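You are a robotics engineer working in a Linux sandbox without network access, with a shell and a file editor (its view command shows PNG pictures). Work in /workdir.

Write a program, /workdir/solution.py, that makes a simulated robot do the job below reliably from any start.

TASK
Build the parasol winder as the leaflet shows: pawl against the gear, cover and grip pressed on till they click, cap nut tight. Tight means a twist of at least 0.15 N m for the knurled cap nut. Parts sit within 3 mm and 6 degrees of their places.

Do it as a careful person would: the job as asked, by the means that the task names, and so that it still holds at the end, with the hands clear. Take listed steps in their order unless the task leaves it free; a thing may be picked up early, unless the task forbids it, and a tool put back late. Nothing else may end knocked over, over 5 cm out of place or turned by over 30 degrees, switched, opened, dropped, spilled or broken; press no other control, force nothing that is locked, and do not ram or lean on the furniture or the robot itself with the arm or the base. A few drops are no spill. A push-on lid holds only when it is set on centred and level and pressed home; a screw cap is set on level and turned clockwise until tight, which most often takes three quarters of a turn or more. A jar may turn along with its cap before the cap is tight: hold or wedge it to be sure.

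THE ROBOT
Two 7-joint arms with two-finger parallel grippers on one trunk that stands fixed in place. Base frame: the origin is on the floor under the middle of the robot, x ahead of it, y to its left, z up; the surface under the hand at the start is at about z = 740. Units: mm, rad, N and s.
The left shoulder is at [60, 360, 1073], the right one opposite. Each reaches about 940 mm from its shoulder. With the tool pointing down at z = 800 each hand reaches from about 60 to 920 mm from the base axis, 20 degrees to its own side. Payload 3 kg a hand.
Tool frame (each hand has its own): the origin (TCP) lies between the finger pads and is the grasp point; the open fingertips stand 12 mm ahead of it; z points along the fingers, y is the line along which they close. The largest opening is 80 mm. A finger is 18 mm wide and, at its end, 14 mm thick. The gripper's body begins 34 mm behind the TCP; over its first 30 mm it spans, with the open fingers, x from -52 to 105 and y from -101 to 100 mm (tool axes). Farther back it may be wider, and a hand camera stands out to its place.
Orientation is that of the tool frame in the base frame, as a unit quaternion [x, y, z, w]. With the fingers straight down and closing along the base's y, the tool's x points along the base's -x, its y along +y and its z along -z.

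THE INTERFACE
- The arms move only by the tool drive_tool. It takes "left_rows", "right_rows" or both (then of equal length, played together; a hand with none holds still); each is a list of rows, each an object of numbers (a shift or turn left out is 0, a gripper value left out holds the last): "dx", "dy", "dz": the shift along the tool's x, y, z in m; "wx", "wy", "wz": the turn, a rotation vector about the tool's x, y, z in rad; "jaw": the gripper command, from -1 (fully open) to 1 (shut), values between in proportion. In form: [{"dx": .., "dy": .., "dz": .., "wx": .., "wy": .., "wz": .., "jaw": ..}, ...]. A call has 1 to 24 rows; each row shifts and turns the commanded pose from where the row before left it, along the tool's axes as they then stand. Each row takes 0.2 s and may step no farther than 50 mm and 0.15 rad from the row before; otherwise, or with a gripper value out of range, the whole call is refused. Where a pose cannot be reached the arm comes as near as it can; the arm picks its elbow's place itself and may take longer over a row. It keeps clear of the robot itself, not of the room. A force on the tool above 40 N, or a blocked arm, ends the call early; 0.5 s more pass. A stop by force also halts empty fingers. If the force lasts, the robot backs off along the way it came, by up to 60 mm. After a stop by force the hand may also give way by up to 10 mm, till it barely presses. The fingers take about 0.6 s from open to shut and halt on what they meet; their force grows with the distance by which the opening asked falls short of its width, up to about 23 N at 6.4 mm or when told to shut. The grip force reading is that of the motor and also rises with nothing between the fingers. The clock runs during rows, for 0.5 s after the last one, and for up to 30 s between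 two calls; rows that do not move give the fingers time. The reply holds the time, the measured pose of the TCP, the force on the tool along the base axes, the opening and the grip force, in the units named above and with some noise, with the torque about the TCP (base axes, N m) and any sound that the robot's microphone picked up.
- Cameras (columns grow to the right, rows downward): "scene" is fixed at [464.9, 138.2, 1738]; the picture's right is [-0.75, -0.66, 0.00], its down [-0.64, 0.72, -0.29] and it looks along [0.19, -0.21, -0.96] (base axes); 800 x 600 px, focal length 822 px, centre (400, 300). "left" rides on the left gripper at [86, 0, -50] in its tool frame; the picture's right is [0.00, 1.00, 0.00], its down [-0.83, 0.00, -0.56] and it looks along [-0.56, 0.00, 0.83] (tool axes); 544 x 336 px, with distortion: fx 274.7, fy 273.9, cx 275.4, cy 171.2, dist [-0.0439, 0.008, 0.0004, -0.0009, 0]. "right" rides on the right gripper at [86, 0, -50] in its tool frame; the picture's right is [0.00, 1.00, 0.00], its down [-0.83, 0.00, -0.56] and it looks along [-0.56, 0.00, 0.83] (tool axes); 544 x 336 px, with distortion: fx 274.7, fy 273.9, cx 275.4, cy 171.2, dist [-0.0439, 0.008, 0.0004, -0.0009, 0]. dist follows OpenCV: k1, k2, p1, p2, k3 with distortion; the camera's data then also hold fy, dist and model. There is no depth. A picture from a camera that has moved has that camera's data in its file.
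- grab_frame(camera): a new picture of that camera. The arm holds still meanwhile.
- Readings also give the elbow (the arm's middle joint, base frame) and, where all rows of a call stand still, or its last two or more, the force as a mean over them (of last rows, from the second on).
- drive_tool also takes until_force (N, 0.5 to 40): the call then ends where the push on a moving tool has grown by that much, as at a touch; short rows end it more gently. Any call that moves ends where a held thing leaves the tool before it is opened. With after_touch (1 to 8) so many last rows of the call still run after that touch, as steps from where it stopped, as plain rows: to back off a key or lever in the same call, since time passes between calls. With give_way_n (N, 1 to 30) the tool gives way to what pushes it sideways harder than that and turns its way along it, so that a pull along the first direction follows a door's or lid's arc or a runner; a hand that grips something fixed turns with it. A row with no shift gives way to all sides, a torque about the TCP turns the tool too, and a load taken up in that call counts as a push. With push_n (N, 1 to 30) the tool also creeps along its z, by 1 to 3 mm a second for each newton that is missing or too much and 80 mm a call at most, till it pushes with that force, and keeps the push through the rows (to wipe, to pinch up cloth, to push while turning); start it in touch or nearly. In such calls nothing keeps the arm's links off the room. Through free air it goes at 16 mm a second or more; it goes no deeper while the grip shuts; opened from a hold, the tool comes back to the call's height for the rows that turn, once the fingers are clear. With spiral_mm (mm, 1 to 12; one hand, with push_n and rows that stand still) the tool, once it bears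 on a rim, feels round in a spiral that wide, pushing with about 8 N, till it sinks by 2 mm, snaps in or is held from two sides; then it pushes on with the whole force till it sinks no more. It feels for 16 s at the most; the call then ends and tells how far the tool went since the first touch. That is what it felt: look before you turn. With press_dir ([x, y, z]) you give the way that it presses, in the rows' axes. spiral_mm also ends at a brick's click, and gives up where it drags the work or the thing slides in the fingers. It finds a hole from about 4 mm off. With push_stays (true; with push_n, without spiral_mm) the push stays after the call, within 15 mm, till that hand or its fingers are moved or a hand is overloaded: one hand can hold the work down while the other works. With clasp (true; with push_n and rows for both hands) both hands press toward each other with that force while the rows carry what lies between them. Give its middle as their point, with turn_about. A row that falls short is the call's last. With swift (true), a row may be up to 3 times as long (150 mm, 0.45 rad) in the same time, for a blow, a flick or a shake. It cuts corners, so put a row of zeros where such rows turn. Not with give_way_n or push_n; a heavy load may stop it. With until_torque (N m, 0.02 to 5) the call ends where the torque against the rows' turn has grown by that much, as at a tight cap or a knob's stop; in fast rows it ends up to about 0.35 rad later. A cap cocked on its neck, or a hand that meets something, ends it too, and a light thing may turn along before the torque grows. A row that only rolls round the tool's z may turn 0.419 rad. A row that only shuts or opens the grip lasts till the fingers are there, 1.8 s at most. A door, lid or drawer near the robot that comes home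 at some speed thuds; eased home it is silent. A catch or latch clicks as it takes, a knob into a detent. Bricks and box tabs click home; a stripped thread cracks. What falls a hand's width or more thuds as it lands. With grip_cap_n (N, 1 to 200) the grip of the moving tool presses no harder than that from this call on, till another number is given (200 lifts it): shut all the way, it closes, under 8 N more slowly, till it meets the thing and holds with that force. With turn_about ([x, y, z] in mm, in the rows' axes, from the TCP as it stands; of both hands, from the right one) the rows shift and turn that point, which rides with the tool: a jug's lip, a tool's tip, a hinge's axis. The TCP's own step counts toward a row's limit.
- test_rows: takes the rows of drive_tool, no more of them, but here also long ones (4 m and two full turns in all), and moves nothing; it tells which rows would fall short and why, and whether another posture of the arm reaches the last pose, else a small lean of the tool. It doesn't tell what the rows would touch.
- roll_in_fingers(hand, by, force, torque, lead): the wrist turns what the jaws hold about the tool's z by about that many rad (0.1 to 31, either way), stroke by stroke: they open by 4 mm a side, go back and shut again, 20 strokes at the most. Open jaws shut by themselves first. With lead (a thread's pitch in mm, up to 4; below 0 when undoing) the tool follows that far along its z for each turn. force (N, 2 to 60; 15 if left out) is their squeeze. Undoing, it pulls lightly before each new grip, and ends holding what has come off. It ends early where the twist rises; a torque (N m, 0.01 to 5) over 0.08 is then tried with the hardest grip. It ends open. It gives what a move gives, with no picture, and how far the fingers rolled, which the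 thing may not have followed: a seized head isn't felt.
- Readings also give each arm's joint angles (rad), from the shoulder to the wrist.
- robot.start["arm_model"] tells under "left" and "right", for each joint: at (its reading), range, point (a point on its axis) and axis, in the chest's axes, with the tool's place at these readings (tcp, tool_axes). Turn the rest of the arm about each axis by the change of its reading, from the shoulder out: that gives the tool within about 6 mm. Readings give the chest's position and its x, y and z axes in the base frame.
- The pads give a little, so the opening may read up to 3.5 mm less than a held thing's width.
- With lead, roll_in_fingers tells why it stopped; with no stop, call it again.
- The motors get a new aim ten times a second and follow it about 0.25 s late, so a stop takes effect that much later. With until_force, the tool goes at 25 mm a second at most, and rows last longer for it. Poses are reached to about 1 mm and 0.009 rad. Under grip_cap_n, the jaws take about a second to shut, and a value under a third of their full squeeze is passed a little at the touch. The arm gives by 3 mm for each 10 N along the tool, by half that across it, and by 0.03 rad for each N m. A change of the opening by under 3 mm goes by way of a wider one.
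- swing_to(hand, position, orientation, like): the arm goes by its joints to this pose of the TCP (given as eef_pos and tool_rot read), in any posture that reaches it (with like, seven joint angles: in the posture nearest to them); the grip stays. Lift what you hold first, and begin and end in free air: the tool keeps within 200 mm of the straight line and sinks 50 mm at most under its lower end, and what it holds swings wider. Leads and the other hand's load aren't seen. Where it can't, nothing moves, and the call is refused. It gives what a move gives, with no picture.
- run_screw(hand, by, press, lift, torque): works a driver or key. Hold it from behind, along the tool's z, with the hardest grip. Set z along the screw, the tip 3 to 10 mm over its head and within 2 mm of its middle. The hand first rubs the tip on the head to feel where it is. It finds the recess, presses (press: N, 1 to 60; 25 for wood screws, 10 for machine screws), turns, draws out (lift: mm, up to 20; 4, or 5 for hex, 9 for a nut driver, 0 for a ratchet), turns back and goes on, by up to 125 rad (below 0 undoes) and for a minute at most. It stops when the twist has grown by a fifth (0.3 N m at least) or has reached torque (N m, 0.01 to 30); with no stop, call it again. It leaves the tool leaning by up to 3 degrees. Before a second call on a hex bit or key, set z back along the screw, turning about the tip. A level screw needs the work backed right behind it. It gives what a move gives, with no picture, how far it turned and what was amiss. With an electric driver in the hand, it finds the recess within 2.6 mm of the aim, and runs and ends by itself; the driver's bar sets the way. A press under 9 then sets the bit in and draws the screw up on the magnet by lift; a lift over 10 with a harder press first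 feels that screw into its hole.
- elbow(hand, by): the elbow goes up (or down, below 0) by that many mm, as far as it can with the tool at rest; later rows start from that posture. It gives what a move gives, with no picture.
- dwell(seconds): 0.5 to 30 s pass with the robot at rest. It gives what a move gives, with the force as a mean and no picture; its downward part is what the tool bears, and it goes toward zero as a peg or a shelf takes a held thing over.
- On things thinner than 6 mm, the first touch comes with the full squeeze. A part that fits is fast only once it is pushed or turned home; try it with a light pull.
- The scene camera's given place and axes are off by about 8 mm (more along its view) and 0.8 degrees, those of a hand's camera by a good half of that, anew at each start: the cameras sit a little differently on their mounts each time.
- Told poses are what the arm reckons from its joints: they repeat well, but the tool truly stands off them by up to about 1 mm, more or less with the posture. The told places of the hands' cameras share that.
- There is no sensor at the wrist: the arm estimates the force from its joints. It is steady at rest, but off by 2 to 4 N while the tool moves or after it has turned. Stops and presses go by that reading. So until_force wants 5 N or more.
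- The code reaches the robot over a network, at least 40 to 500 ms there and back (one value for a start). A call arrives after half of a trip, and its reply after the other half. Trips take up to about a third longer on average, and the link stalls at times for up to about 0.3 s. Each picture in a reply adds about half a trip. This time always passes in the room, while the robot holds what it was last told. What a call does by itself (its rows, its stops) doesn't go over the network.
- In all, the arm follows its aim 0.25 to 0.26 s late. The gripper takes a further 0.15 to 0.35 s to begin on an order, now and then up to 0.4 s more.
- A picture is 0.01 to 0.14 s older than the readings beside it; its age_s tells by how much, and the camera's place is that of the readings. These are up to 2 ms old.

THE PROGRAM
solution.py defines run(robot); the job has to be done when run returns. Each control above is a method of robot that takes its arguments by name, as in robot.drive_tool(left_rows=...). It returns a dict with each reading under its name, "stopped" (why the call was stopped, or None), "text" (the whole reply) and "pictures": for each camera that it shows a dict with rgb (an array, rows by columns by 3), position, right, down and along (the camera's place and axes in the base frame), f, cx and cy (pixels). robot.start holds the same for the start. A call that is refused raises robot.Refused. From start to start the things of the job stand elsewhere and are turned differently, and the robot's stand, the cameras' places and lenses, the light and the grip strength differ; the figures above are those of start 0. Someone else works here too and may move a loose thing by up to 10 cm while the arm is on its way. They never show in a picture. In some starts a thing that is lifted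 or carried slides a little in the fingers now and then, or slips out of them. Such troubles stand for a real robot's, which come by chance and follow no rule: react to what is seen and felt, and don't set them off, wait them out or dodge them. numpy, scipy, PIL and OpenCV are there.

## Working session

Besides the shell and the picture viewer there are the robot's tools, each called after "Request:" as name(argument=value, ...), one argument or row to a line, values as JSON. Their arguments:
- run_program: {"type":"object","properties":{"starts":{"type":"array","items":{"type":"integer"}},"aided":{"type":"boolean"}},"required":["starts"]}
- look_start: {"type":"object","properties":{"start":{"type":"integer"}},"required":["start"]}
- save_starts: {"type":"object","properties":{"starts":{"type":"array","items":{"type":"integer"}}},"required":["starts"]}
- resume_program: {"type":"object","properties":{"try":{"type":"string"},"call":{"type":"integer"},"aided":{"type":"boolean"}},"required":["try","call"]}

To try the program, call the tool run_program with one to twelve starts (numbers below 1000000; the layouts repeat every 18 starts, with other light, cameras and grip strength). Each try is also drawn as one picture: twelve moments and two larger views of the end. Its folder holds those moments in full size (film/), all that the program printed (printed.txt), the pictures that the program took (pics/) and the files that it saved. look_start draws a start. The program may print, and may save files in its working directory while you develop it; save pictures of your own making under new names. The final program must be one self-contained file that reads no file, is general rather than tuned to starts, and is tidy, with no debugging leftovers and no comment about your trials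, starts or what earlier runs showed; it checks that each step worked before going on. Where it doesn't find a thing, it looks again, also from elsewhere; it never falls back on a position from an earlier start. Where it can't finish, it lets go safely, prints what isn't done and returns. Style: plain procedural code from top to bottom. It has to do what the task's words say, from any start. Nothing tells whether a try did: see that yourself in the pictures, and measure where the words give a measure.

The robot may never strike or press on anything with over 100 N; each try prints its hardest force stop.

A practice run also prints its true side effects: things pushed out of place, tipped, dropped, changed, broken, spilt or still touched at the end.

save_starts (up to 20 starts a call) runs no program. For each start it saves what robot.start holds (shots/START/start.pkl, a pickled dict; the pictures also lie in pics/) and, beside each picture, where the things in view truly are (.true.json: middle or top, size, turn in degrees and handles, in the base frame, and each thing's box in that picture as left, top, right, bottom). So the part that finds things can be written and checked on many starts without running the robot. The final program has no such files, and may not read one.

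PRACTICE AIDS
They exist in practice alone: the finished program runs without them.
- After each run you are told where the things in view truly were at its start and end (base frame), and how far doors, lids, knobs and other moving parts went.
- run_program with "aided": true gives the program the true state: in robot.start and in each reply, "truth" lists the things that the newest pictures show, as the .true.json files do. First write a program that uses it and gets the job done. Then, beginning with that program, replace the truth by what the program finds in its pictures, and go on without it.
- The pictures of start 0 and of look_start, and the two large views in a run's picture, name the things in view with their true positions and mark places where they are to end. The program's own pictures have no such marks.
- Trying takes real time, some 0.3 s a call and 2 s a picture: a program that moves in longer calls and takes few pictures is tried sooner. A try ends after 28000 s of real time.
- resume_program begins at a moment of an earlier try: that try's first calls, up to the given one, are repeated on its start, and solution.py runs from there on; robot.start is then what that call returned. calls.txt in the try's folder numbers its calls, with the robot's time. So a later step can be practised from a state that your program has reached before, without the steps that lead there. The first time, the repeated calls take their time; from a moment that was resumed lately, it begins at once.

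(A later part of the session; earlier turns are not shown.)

```bash
cd /workdir/dev; ls -la . old; cat p1_geom.py p2_shapes.py
```

```text
.:
total 224
drwxr-xr-x 3 agent agent  4096 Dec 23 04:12 .
drwxr-xr-x 7 agent agent  4096 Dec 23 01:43 ..
-rw-r--r-- 1 agent agent  1784 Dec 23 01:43 base0.py
-rw-r--r-- 1 agent agent  7957 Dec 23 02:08 calib.pkl
-rw-r--r-- 1 agent agent  2111 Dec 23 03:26 common.py
-rw-r--r-- 1 agent agent  5084 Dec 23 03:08 dbg.py
-rw-r--r-- 1 agent agent   817 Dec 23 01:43 e1.py
-rw-r--r-- 1 agent agent   977 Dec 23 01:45 e2.py
-rw-r--r-- 1 agent agent  2358 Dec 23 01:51 e3.py
-rw-r--r-- 1 agent agent  2173 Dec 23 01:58 e4.py
-rw-r--r-- 1 agent agent  7838 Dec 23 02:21 e5.py
-rw-r--r-- 1 agent agent   286 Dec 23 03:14 jl.py
-rw-r--r-- 1 agent agent  1355 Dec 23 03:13 lf.py
-rw-r--r-- 1 agent agent  5849 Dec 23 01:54 meas.py
-rwxr-xr-x 1 agent agent   838 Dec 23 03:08 mk.py
drwxr-xr-x 2 agent agent  4096 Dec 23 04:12 old
-rw-r--r-- 1 agent agent  4789 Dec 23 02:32 p1_geom.py
-rw-r--r-- 1 agent agent  3826 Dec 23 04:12 p2_shapes.py
-rw-r--r-- 1 agent agent  8814 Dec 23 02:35 p3_vis.py
-rw-r--r-- 1 agent agent  6507 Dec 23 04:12 p4_move.py
-rw-r--r-- 1 agent agent 13676 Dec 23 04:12 p5_find.py
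-rw-r--r-- 1 agent agent  9462 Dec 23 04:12 p6_plan.py
-rw-r--r-- 1 agent agent  5535 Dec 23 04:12 p7_look.py
-rw-r--r-- 1 agent agent  9935 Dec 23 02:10 partsA.pkl
-rw-r--r-- 1 agent agent  9935 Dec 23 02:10 partsB.pkl
-rwxr-xr-x 1 agent agent   280 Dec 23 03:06 show
-rw-r--r-- 1 agent agent   402 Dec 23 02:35 sub.py
-rw-r--r-- 1 agent agent  1257 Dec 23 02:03 t1.py
-rw-r--r-- 1 agent agent   936 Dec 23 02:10 t2.py
-rw-r--r-- 1 agent agent  1284 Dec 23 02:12 t3.py
-rw-r--r-- 1 agent agent  2528 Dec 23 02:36 t4.py
-rw-r--r-- 1 agent agent   593 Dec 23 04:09 t5.py
-rw-r--r-- 1 agent agent   862 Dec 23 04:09 t6.py
-rw-r--r-- 1 agent agent   745 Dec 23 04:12 t7.py
-rw-r--r-- 1 agent agent   667 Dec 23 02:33 why.py
-rw-r--r-- 1 agent agent  1403 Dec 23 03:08 x1.py
-rw-r--r-- 1 agent agent   444 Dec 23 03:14 x2.py
-rw-r--r-- 1 agent agent  1086 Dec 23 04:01 x3.py

old:
total 80
drwxr-xr-x 2 agent agent  4096 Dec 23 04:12 .
drwxr-xr-x 3 agent agent  4096 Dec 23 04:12 ..
-rw-r--r-- 1 agent agent  4789 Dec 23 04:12 p1_geom.py
-rw-r--r-- 1 agent agent  3826 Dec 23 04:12 p2_shapes.py
-rw-r--r-- 1 agent agent  8814 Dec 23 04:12 p3_vis.py
-rw-r--r-- 1 agent agent  5113 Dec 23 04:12 p4_move.py
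-rw-r--r-- 1 agent agent 12917 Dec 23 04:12 p5_find.py
-rw-r--r-- 1 agent agent  7775 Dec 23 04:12 p6_plan.py
-rw-r--r-- 1 agent agent 12668 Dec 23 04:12 p7_work.py
"""Builds the parasol winder: bush, spindle, spool, gear, pawl, spacer, cover, crank, nut, grip.

Lengths are in mm and angles in rad. A pose is a 4x4 matrix. Each part's own frame has its origin
at the foot of its bore, with z up the bore. Parts are found by matching their edges in the
pictures of the hand cameras, which are first calibrated on the housing.
"""
import cv2
import numpy as np
from scipy import ndimage, spatial
from scipy.spatial.transform import Rotation

# ---------------------------------------------------------------- poses

UP = np.array([0.0, 0.0, 1.0])
inv = np.linalg.inv
norm = np.linalg.norm


def frame(place=(0, 0, 0), axes=np.eye(3)):
    pose = np.eye(4)
    pose[:3, :3], pose[:3, 3] = axes, place
    return pose


def shift(x=0.0, y=0.0, z=0.0):
    return frame((x, y, z))


def turn(x=0.0, y=0.0, z=0.0):
    return frame(axes=cv2.Rodrigues(np.array([x, y, z], float))[0])


def turn_of(pose):
    return Rotation.from_matrix(pose[:3, :3]).as_rotvec()


def carry(pose, points):
    return np.asarray(points, float) @ pose[:3, :3].T + pose[:3, 3]


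def about(point, motion):
    return shift(*point) @ motion @ inv(shift(*point))


def yaw_of(pose):
    return np.arctan2(pose[1, 0], pose[0, 0])


def tilt_of(pose):
    return np.arccos(np.clip(pose[2, 2], -1, 1))


def wrap(angle, period=2 * np.pi):
    return (angle + period / 2) % period - period / 2


def between(a, b, share):
    axes = (a @ turn(*(share * turn_of(inv(a) @ b))))[:3, :3]
    return frame(a[:3, 3] + share * (b[:3, 3] - a[:3, 3]), axes)


# ---------------------------------------------------------------- shapes

def ring(radius, corners=36, x=0.0, y=0.0, start=0.0):
    angle = start + np.arange(corners) * 2 * np.pi / corners
    return np.c_[x + radius * np.cos(angle), y + radius * np.sin(angle)]


def slab(length, width, x=0.0, y=0.0):
    return np.array([[1, 1], [-1, 1], [-1, -1], [1, -1]]) * [length / 2, width / 2] + [x, y]


def star(*rings):
    return np.stack(rings, 1).reshape(-1, 2)


def inside(shape, points):
    cell = np.rint((points[..., :2] - shape["corner"]) / shape["grain"]).astype(int)
    column = np.clip(cell[..., 0], 0, shape["top"].shape[1] - 1)
    row = np.clip(cell[..., 1], 0, shape["top"].shape[0] - 1)
    return (points[..., 2] > shape["bottom"][row, column]) & (points[..., 2] < shape["top"][row, column])


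def prism_edges(outline, low, high, side, spacing):
    """Rows of: point, tangent, the normals of the two faces that meet there, and 1 if they meet smoothly."""
    rows = []
    along = np.c_[np.roll(outline, -1, 0) - outline, np.zeros(len(outline))]
    length = norm(along, axis=1)
    along /= length[:, None]
    outward = side * np.cross(along, UP)
    for i, corner in enumerate(outline):
        count = max(1, round(length[i] / spacing))
        for share in (np.arange(count) + 0.5) / count:
            point = corner + share * length[i] * along[i, :2]
            rows.append([*point, high, *along[i], *outward[i], *UP, 0])
            rows.append([*point, low, *along[i], *outward[i], *-UP, 0])
        count = round((high - low) / spacing) if side > 0 else 0
        for share in (np.arange(count) + 0.5) / max(count, 1):
            smooth = outward[i] @ outward[i - 1] > 0.8
            rows.append([*corner, low + share * (high - low), *UP, *outward[i], *outward[i - 1], smooth])
    return rows


def build_shape(solids, holes=(), spacing=1.2, grain=0.2):
    """A thing made of upright prisms (outline, low, high): its height maps and its edge points."""
    corners = np.vstack([np.c_[outline, np.full(len(outline), z)] for outline, *levels in solids for z in levels])
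    corner = corners[:, :2].min(0) - 2
    size = np.ceil((corners[:, :2].max(0) + 2 - corner) / grain).astype(int)[::-1]
    bottom, top = np.full(size, 1e3), np.full(size, -1e3)
    rows = []
    for side, prisms in ((1, solids), (-1, holes)):
        for outline, low, high in prisms:
            cells = np.rint((outline - corner) / grain * 16).astype(np.int32)
            area = cv2.fillPoly(np.zeros(size, np.uint8), [cells], 1, shift=4) > 0
            if side > 0:
                bottom[area], top[area] = np.minimum(bottom[area], low), np.maximum(top[area], high)
            else:
                top[area] = low
            rows += prism_edges(outline, low, high, side, spacing)
    shape = {"corner": corner, "grain": grain, "bottom": bottom, "top": top, "solids": solids, "corners": corners,
             "middle": (corners.min(0) + corners.max(0)) / 2, "span": norm(np.ptp(corners, axis=0))}
    rows = np.array(rows)
    level = rows[:, 5] == 0
    beside = rows[:, :3] + 2 * grain * (rows[:, 6:9] + np.where(level, -1, 1)[:, None] * rows[:, 9:12])
    shape["edges"] = rows[~inside(shape, beside)]
    return shape


HEX_BORE = ring(6.65, 6)
SHAPES = {
    "bush": build_shape([(ring(8), 0, 11.7), (ring(12.1), 11.7, 18.6)], [(ring(5.3), 0, 18.6)]),
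    "spindle": build_shape([(ring(4.9, 20), 0, 16), (ring(11.1), 16, 19), (ring(6.35, 6), 19, 74),
                            (ring(4.05, 20), 74, 83.2)]),
    "spool": build_shape([(ring(19.1, 90), 0, 2.2), (ring(17, 90), 2.2, 15.6), (ring(19.1, 90), 15.6, 18)],
                         [(HEX_BORE, 0, 18)]),
    "gear": build_shape([(star(ring(17.7, 12, start=-0.105), ring(20.45, 12)), 0, 8)], [(HEX_BORE, 0, 8)]),
    "pawl": build_shape([(ring(7), 0, 8.7), (np.array([[22.5, 1.3], [3.4, 5.5], [3.4, -5.5], [22.5, -1.3]]), 0, 8.7)],
                        [(ring(3.25, 20), 0, 8.7)]),
    "spacer": build_shape([(ring(11.6), 0, 13.6)], [(ring(6.8), 0, 13.6)]),
    "cover": build_shape([(slab(109.4, 57.4, 18), 0, 42.6)], [(ring(12.5), 39, 42.6)], 2.0, 0.3),
    "crank": build_shape([(ring(12), 0, 16), (slab(52, 13, 34), 0, 9.7), (ring(9, 30, 60.3), 0, 10),
                          (ring(4.05, 20, 60.3), 10, 27.2)], [(HEX_BORE, 0, 16)]),
    "nut": build_shape([(star(ring(12.1, 10, start=-0.314), ring(13.4, 10, start=-0.07), ring(13.4, 10, start=0.07)),
                         0, 10.2), (ring(10.7), 10.2, 13.8)]),
    "grip": build_shape([(ring(6.5), 0, 2.7), (ring(10.9), 2.7, 37.6)]),
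    "housing": build_shape(
        [(slab(200, 110), 0, 11.8), (slab(110, 58), 11.8, 56), (ring(8.1, 30, 20, 11), 56, 85.4),
         (ring(2.9, 20, 20, 11), 85.4, 94.5), (ring(2, 12, 15.6, -6), 56, 92.5)]
        + [(ring(5.7, 6, x, y, np.pi / 6), 11.8, 14.8) for x in (-86.6, 86.6) for y in (-43.4, 43.4)],
        [(ring(8.3, 36, -18), 44, 56)], 3.0, 0.3),
    "pole": build_shape([(slab(210, 39), 12, 43), (slab(210, 26), 12, 52), (slab(108, 56), 12, 59),
                         (slab(32, 62, 78), 12, 30), (slab(32, 62, -78), 12, 30)], (), 4.0, 0.5),
    "blocks": build_shape([(slab(30, 30, -160, -40), 0, 20), (slab(30, 30, 160, -40), 0, 20)], (), 3.0, 0.5),
    "board": build_shape([(slab(600, 250, 0, 35), -10.6, 0)], (), 4.0, 0.5),
    "mat": build_shape([(slab(594, 244, 0, 35), -0.1, 0)], (), 4.0, 0.5),
    "leaflet": build_shape([(slab(420, 297, 0, 154.5), 0, 0.1), (slab(124, 68.5, 118, 52.8), 0, 0.1)], (), 6.0, 1.0),
}
FIXED = ("housing", "pole", "blocks", "board")
ORDER = ("bush", "spindle", "spool", "gear", "pawl", "spacer", "cover", "crank", "nut", "grip")
TABLE_HEIGHT = 740.0
BOARD_THICKNESS = 10.6
LEAFLET_SLOPE = 1.05

# How many times a part looks the same in a full turn about its bore; 0 for round ones.
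FOLDS = {"bush": 0, "spindle": 6, "spool": 6, "gear": 6, "pawl": 1,
         "spacer": 0, "cover": 1, "crank": 1, "nut": 10, "grip": 0}
# The turns about its own x in which a toppled part comes to rest.
TOPPLED = {"bush": (1.23, np.pi), "spindle": (1.67,), "spool": (1.57,), "gear": (np.pi,), "pawl": (),
           "spacer": (1.57,), "cover": (), "crank": (), "nut": (1.57,), "grip": (1.57,)}
# Warmth, greenness and brightness against the grey table.
COLOURS = {"cover": (0.3, 0.05, 0.05), "spool": (-0.78, -0.02, -0.35), "gear": (1.15, 0.33, -0.55),
           "pawl": (1.05, -0.35, -0.5), "crank": (0.22, -0.03, -0.7), "nut": (0, 0, -0.95), "bush": (0.09, 0.02, 0.17),
           "spindle": (0.02, 0.03, -0.35), "grip": (0, 0, -0.26), "spacer": (0.02, 0.02, -0.3)}
HAND_SHADOW = np.array([0.05, 0, -0.22])


def finger_boxes(width):
    """Both fingers as boxes (low corner, high corner) in the tool frame."""
    boxes = np.array([[(-9, 0, -8), (9, 14, 12)], [(-10, 6, -19), (10, 21, -8)], [(-11, 11, -38), (11, 27, -19)]], float)
    boxes[:, :, 1] += width / 2
    return np.vstack([boxes, np.sort(boxes * [1, -1, 1], axis=1)])


def box_corners(boxes):
    picks = np.array(list(np.ndindex(2, 2, 2)))
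    return boxes[:, picks, np.arange(3)]
```

```bash
cd /workdir/dev; cat p3_vis.py p4_move.py
```

```text
# ---------------------------------------------------------------- pictures and edge matching

CAMERA = frame((86.3, -0.5, -50.8), Rotation.from_rotvec((-0.4686, -0.4678, 1.5207)).as_matrix())


def make_view(picture, width, mount):
    """A hand camera's picture, made ready for edge matching; the fingers hide what lies outside the width."""
    axes = np.array([picture["right"], picture["down"], picture["along"]]).T
    rgb = cv2.GaussianBlur(np.asarray(picture["rgb"], np.float32), (0, 0), 0.8)
    tone = np.log(rgb + 40)
    slope = np.dstack([cv2.Scharr(tone, cv2.CV_32F, 1, 0), cv2.Scharr(tone, cv2.CV_32F, 0, 1)]) / 32
    view = {"rgb": rgb, "slope": slope, "grain": float(np.percentile(norm(slope, axis=2), 35)) + 0.005,
            "told": frame(picture["position"], Rotation.from_matrix(axes).as_matrix()), "width": width,
            "focal": np.array([picture["f"], picture.get("fy", picture["f"])]),
            "centre": np.array([picture["cx"], picture["cy"]]), "dist": picture.get("dist", np.zeros(5))}
    return mounted(view, mount)


def mounted(view, mount):
    """Sets a view's camera pose, where mount is the true camera in the told one's frame, and masks the fingers."""
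    view["pose"] = view["told"] @ mount
    view["tool"] = view["told"] @ inv(CAMERA)
    fingers = silhouette(view, carry(view["tool"], box_corners(finger_boxes(view["width"]))), 3)
    view["free"] = np.pad(1 - fingers[3:-3, 3:-3], 3)
    return view


def silhouette(view, bodies, margin=0):
    """The pixels that convex bodies, each given by its corners, cover."""
    mask = np.zeros(view["rgb"].shape[:2], np.uint8)
    for corners in bodies:
        corners = corners[carry(inv(view["pose"]), corners)[:, 2] > 20]
        if len(corners):
            cv2.fillConvexPoly(mask, cv2.convexHull(np.rint(project(view, corners)).astype(np.int32)), 1)
    return cv2.dilate(mask, np.ones((2 * margin + 1, 2 * margin + 1), np.uint8))


def bodies_of(name, pose):
    return [carry(pose, np.c_[np.vstack([outline, outline]), np.repeat((low, high), len(outline))])
            for outline, low, high in SHAPES[name]["solids"]]


def project(view, points):
    local = (points - view["pose"][:3, 3]) @ view["pose"][:3, :3]
    x, y = np.moveaxis(np.clip(local[..., :2] / np.maximum(local[..., 2:], 1), -3, 3), -1, 0)
    k1, k2, p1, p2 = view["dist"][:4]
    r2 = x * x + y * y
    scale = 1 + r2 * (k1 + k2 * r2)
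    bent = np.stack([x * scale + 2 * p1 * x * y + p2 * (r2 + 2 * x * x),
                     y * scale + 2 * p2 * x * y + p1 * (r2 + 2 * y * y)], -1)
    return bent * view["focal"] + view["centre"]


def sample(image, pixels, how=cv2.INTER_LINEAR):
    pixels = np.asarray(pixels, np.float32)
    if pixels.size == 0:
        return np.zeros(pixels.shape[:-1] + image.shape[2:], image.dtype)
    values = cv2.remap(image, pixels.reshape(len(pixels), -1, 2), None, how)
    return values.reshape(pixels.shape[:-1] + image.shape[2:])


def hidden(shape, points, eye):
    ray = eye - points
    ray /= norm(ray, axis=1)[:, None]
    steps = np.geomspace(3 * shape["grain"], shape["span"], 36)
    return inside(shape, points[:, None] + steps[:, None] * ray[:, None]).any(1)


def seen_edges(view, shape, pose, others=(), every=1):
    """The edge points of a shape that a view shows: places, pixels, normals in the picture, on the outline or not."""
    eye = carry(inv(pose), view["pose"][:3, 3])
    rows = shape["edges"]
    ray = eye - rows[:, :3]
    first, second = (ray * rows[:, 6:9]).sum(1) > 0, (ray * rows[:, 9:12]).sum(1) > 0
    outline = first != second
    keep = np.flatnonzero(outline | (first & (rows[:, 12] == 0)))[::every]
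    rows, outline = rows[keep], outline[keep]
    lifted = rows[:, :3] + 1.5 * shape["grain"] * (rows[:, 6:9] + rows[:, 9:12])
    points = carry(pose, rows[:, :3])
    pixels = project(view, points)
    keep = ~hidden(shape, lifted, eye) & (sample(view["free"], pixels, cv2.INTER_NEAREST) > 0)
    for other, place in others:
        keep &= ~hidden(other, carry(inv(place), points + UP), carry(inv(place), view["pose"][:3, 3]))
    along = project(view, carry(pose, rows[:, :3] + 0.2 * rows[:, 3:6])) - pixels
    length = norm(along, axis=1)
    keep &= length > 0.04 * view["focal"][0] / norm(eye)
    normal = along[:, ::-1] * [1, -1] / np.maximum(length, 1e-9)[:, None]
    return points[keep], pixels[keep], normal[keep], outline[keep]


def edge_strength(view, pixels, normal):
    """How clearly an edge runs across each normal, in units of the picture's grain."""
    slope = sample(view["slope"], pixels)
    nx, ny = normal[:, None, :1], normal[:, None, 1:]
    across = norm(slope[..., :3] * nx + slope[..., 3:] * ny, axis=-1)
    along = norm(slope[..., :3] * ny - slope[..., 3:] * nx, axis=-1)
    return np.maximum(across - along, 0) / view["grain"], across


def match_edges(view, shape, pose, reach, others=()):
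    """For each seen edge point: place, pixels per mm of its motion, offset to the picture's edge, weight."""
    points, pixels, normal, outline = seen_edges(view, shape, pose, others)
    offsets = np.arange(-reach - 0.5, reach + 0.75, 0.5)
    strength, across = edge_strength(view, pixels[:, None] + offsets[:, None] * normal[:, None], normal)
    across = ndimage.gaussian_filter1d(across, 0.8, axis=1, mode="nearest")
    peak = (across[:, 1:-1] >= across[:, :-2]) & (across[:, 1:-1] > across[:, 2:])
    merit = peak * np.sqrt(strength[:, 1:-1]) * np.exp(-(offsets[1:-1] / reach) ** 2)
    each, best = np.arange(len(points)), merit.argmax(1) + 1
    before, at, after = (across[each, best + k] for k in (-1, 0, 1))
    offset = offsets[best] + 0.25 * np.clip((after - before) / np.maximum(2 * at - before - after, 1e-9), -1, 1)
    clear = strength[each, best] ** 2 * peak[each, best - 1]
    gain = np.stack([((project(view, points + step) - pixels) * normal).sum(1) for step in np.eye(3) / 10], 1) * 10
    return points, gain, offset, clear / (clear + 4) * np.where(outline, 1, 0.6) / (1 + (3 * offset / reach) ** 2) ** 2


def edge_maps(view):
    """For eight directions, how clearly an edge runs across that direction at or next to each pixel."""
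    if "maps" not in view:
        across = [norm(view["slope"][..., :3] * np.cos(angle) + view["slope"][..., 3:] * np.sin(angle), axis=2)
                  for angle in np.arange(8, dtype=np.float32) * np.pi / 8]
        clear = (np.maximum(np.array(across) - np.roll(across, 4, 0), 0) / view["grain"]) ** 2
        view["maps"] = np.array([cv2.GaussianBlur(255 * view["free"] * c / (c + 4), (0, 0), 0.7) for c in clear], np.uint8)
    return view["maps"]


def sweep(views, shape, pose, offsets, others=(), every=3):
    """How well a shape's edges match, from 0 to 1, when its pose is shifted by each of the offsets."""
    total, count = np.zeros(len(offsets)), 30.0 / every
    for view in views:
        points, pixels, normal, outline = seen_edges(view, shape, pose, others, every)
        gain = np.stack([project(view, points + step) - pixels for step in np.eye(3)], -1)
        column, row = np.rint(pixels[..., None] + gain @ offsets.T).astype(int).transpose(1, 0, 2)
        direction = np.rint(np.arctan2(normal[:, 1], normal[:, 0]) * 8 / np.pi).astype(int) % 8
        maps, weight = edge_maps(view), np.where(outline, 1, 0.4)
        total += weight @ maps[direction[:, None], row.clip(0, maps.shape[1] - 1), column.clip(0, maps.shape[2] - 1)]
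        count += weight.sum()
    return total / count / 255


def grid(reach_x, reach_y, step):
    x, y = np.meshgrid(*(step * np.arange(-(reach // step), reach // step + 1) for reach in (reach_x, reach_y)))
    return np.c_[x.ravel(), y.ravel(), np.zeros(x.size)]


def refine(views, shape, pose, spread, reaches=(4, 4, 3, 2, 2), others=(), axes=np.eye(3)):
    """Fits a pose to the edges; spread is how far it may be off along and about the given axes."""
    stiffness, moved = np.diag(1 / np.square(spread)), np.zeros(6)
    for reach in reaches:
        middle = carry(pose, shape["middle"])
        normal, push = stiffness.copy(), -stiffness @ moved
        for view in views:
            points, gain, offset, weight = match_edges(view, shape, pose, reach, others)
            rows = np.c_[gain @ axes, np.cross(points - middle, gain) @ axes]
            normal += rows.T @ (rows * weight[:, None])
            push += rows.T @ (weight * offset)
        step = np.linalg.solve(normal, push)
        moved += step
        pose = shift(*(axes @ step[:3])) @ about(middle, turn(*(axes @ step[3:]))) @ pose
    return pose


def agreement(views, shape, pose, others=()):
    """The share of a shape's seen edges that lie right on edges of the pictures."""
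    weights = np.concatenate([match_edges(view, shape, pose, 4, others)[3] for view in views] + [np.zeros(15)])
    return float(weights.mean())


# ---------------------------------------------------------------- arms

HANDS = {"left": 1, "right": -1}
OTHER = {"left": "right", "right": "left"}
DOWN = turn(y=np.pi)
STILL = {"dx": 0.0}
world = {}


def require(condition, trouble):
    if not condition:
        raise RuntimeError(trouble)


def command(name, **arguments):
    """Calls the robot, keeps its newest readings, and notes the sounds of clips that take or give."""
    try:
        reply = getattr(world["robot"], name)(**arguments)
    except world["robot"].Refused as refusal:
        raise RuntimeError(f"{name} was refused ({refusal})") from refusal
    if "left_eef_pos" in reply:
        world["reply"] = reply
    sounds = " ".join(line for line in reply["text"].splitlines() if line.startswith("heard"))
    if "snap" in sounds:
        world["clicked"].add(world["in work"])
    if "pop" in sounds:
        world["clicked"].discard("cover")
    return reply


def reading(hand, name):
    return np.array(world["reply"][f"{hand}_{name}"], float)


def tool(hand):
    return frame(reading(hand, "eef_pos"), Rotation.from_quat(reading(hand, "tool_rot")).as_matrix())


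def hand_pose(place, yaw=0.0, pitch=0.0):
    """Fingers down; at yaw 0 the camera is on the robot's side, and a pitch above 0 raises it."""
    return shift(*place) @ turn(z=yaw) @ turn(y=pitch) @ DOWN


def arm_state(hand, joints):
    """The tool's pose at these joint angles, and its motion for each joint."""
    model = world["robot"].start["arm_model"][hand]
    pose = frame(world["robot"].start["chest position"], np.transpose(world["robot"].start["chest axes"]))
    axes, points = [], []
    for point, axis, angle in zip(np.array(model["point"]), np.array(model["axis"]), joints - model["at"]):
        axes.append(pose[:3, :3] @ axis)
        points.append(carry(pose, point))
        link = turn(*(axis * angle))
        link[:3, 3] = point - link[:3, :3] @ point
        pose = pose @ link
    pose = pose @ frame(model["tcp"], np.transpose(model["tool_axes"]))
    return pose, np.c_[np.cross(axes, pose[:3, 3] - points) / 400, axes].T


def bearing(hand, pose):
    x, y, _ = pose[:3, 3] - world["robot"].start["arm_model"][hand]["point"][0]
    return np.arctan2(y, x)


def wrist_yaw(hand, pose):
    """The tool's turn about the vertical, counted within the range of the last joint."""
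    axes = pose @ DOWN
    yaw = np.arctan2(axes[1, 0] - axes[0, 1], axes[0, 0] + axes[1, 1])
    middle = bearing(hand, pose) - HANDS[hand] * np.pi / 4
    return middle + wrap(yaw - middle)


def posture(hand, pose):
    """Joint angles, elbow up, that reach a pose, and how far they stay from their limits (below 0: no reach)."""
    low, high = np.transpose(world["robot"].start["arm_model"][hand]["range"])
    low[3] = max(low[3], 0.5)
    side, towards = HANDS[hand], bearing(hand, pose)
    joints = np.array([-side * towards, 0.5, 0, 1.9, 0, 0.75, side * (wrist_yaw(hand, pose) - towards)])
    ease = np.array([1, 1, 0.3, 1, 1, 1, 1])
    for _ in range(25):
        reached, motion = arm_state(hand, joints)
        error = np.r_[(pose[:3, 3] - reached[:3, 3]) / 400, turn_of(pose @ inv(reached))]
        if norm(error) < 0.002:
            return joints, min((joints - low).min(), (high - joints).min())
        step = ease * (motion.T @ np.linalg.solve((motion * ease) @ motion.T + 0.002 * np.eye(6), error))
        joints = np.clip(joints + step / max(1, 2 * norm(step)), low, high)
    return joints, -1.0


def glide(hand, start, goal, step, spin):
    """Poses from start to goal in even steps, turning the way that the wrist can."""
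    yaws = [wrist_yaw(hand, pose) for pose in (start, goal)]
    first, last = (pose @ turn(z=yaw) for pose, yaw in zip((start, goal), yaws))
    angle = abs(yaws[1] - yaws[0]) + norm(turn_of(inv(first) @ last))
    count = int(np.ceil(max(norm(goal[:3, 3] - start[:3, 3]) / step, angle / spin, 1e-6)))
    return [between(first, last, share) @ turn(z=-np.interp(share, (0, 1), yaws))
            for share in np.arange(1, count + 1) / count]


def rows_of(poses):
    rows = []
    for before, after in zip(poses, poses[1:]):
        step = inv(before) @ after
        values = np.r_[step[:3, 3] / 1000, turn_of(step)].tolist()
        rows.append(dict(zip(("dx", "dy", "dz", "wx", "wy", "wz"), values)))
    return rows


def route(hand, goals, step=40.0, spin=0.14):
    poses = [world["aim"][hand]]
    for goal in goals:
        poses += glide(hand, poses[-1], goal, step, spin)
    return rows_of(poses)


def drive(hand, rows, **options):
    return command("drive_tool", **{f"{hand}_rows": rows}, **options)


def go(hand, *goals, step=40.0, spin=0.14, **options):
    """Moves through the poses. Rows count from the commanded pose, which is not told, so it is tracked here."""
    start = world["aim"][hand]
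    rows = route(hand, goals, step, spin) + ([] if options else [STILL])
    for first in range(0, len(rows), 24):
        reply = drive(hand, rows[first:first + 24], **options)
        if reply["stopped"]:
            break
    miss = inv(goals[-1]) @ tool(hand)
    arrived = not reply["stopped"] and norm(miss[:3, 3]) < 4 and norm(turn_of(miss)) < 0.03
    trust = 0.25 + min(0.5, norm(goals[-1][:3, 3] - start[:3, 3]) / 400)
    world["aim"][hand] = between(goals[-1], tool(hand), trust) if arrived else tool(hand)
    return arrived


def swing(hand, goal):
    """Moves the empty hand by its joints, in stages; unlike rows, this keeps the elbow up and off the walls."""
    for pose in glide(hand, world["aim"][hand], goal, 220, 1.6):
        joints, margin = posture(hand, pose)
        try:
            require(margin > 0, "no posture")
            reply = command("swing_to", hand=hand, position=pose[:3, 3].tolist(), like=joints.tolist(),
                            orientation=Rotation.from_matrix(pose[:3, :3]).as_quat().tolist())
        except RuntimeError:
            if not go(hand, pose, step=30):
                return False
            continue
        arrived = not reply["stopped"] and norm(tool(hand)[:3, 3] - pose[:3, 3]) < 4
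        world["aim"][hand] = pose if arrived else tool(hand)
        if reply["stopped"]:
            return False
    return True


def rest(seconds=0.5):
    return command("dwell", seconds=seconds)


def open_to(hand, width, **options):
    drive(hand, [{"jaw": float(np.clip(1 - width / 40, -1, 1))}], **options)
    return float(reading(hand, "gripper_width"))


def at_height(pose, z):
    return shift(z=z - pose[2, 3]) @ pose
```

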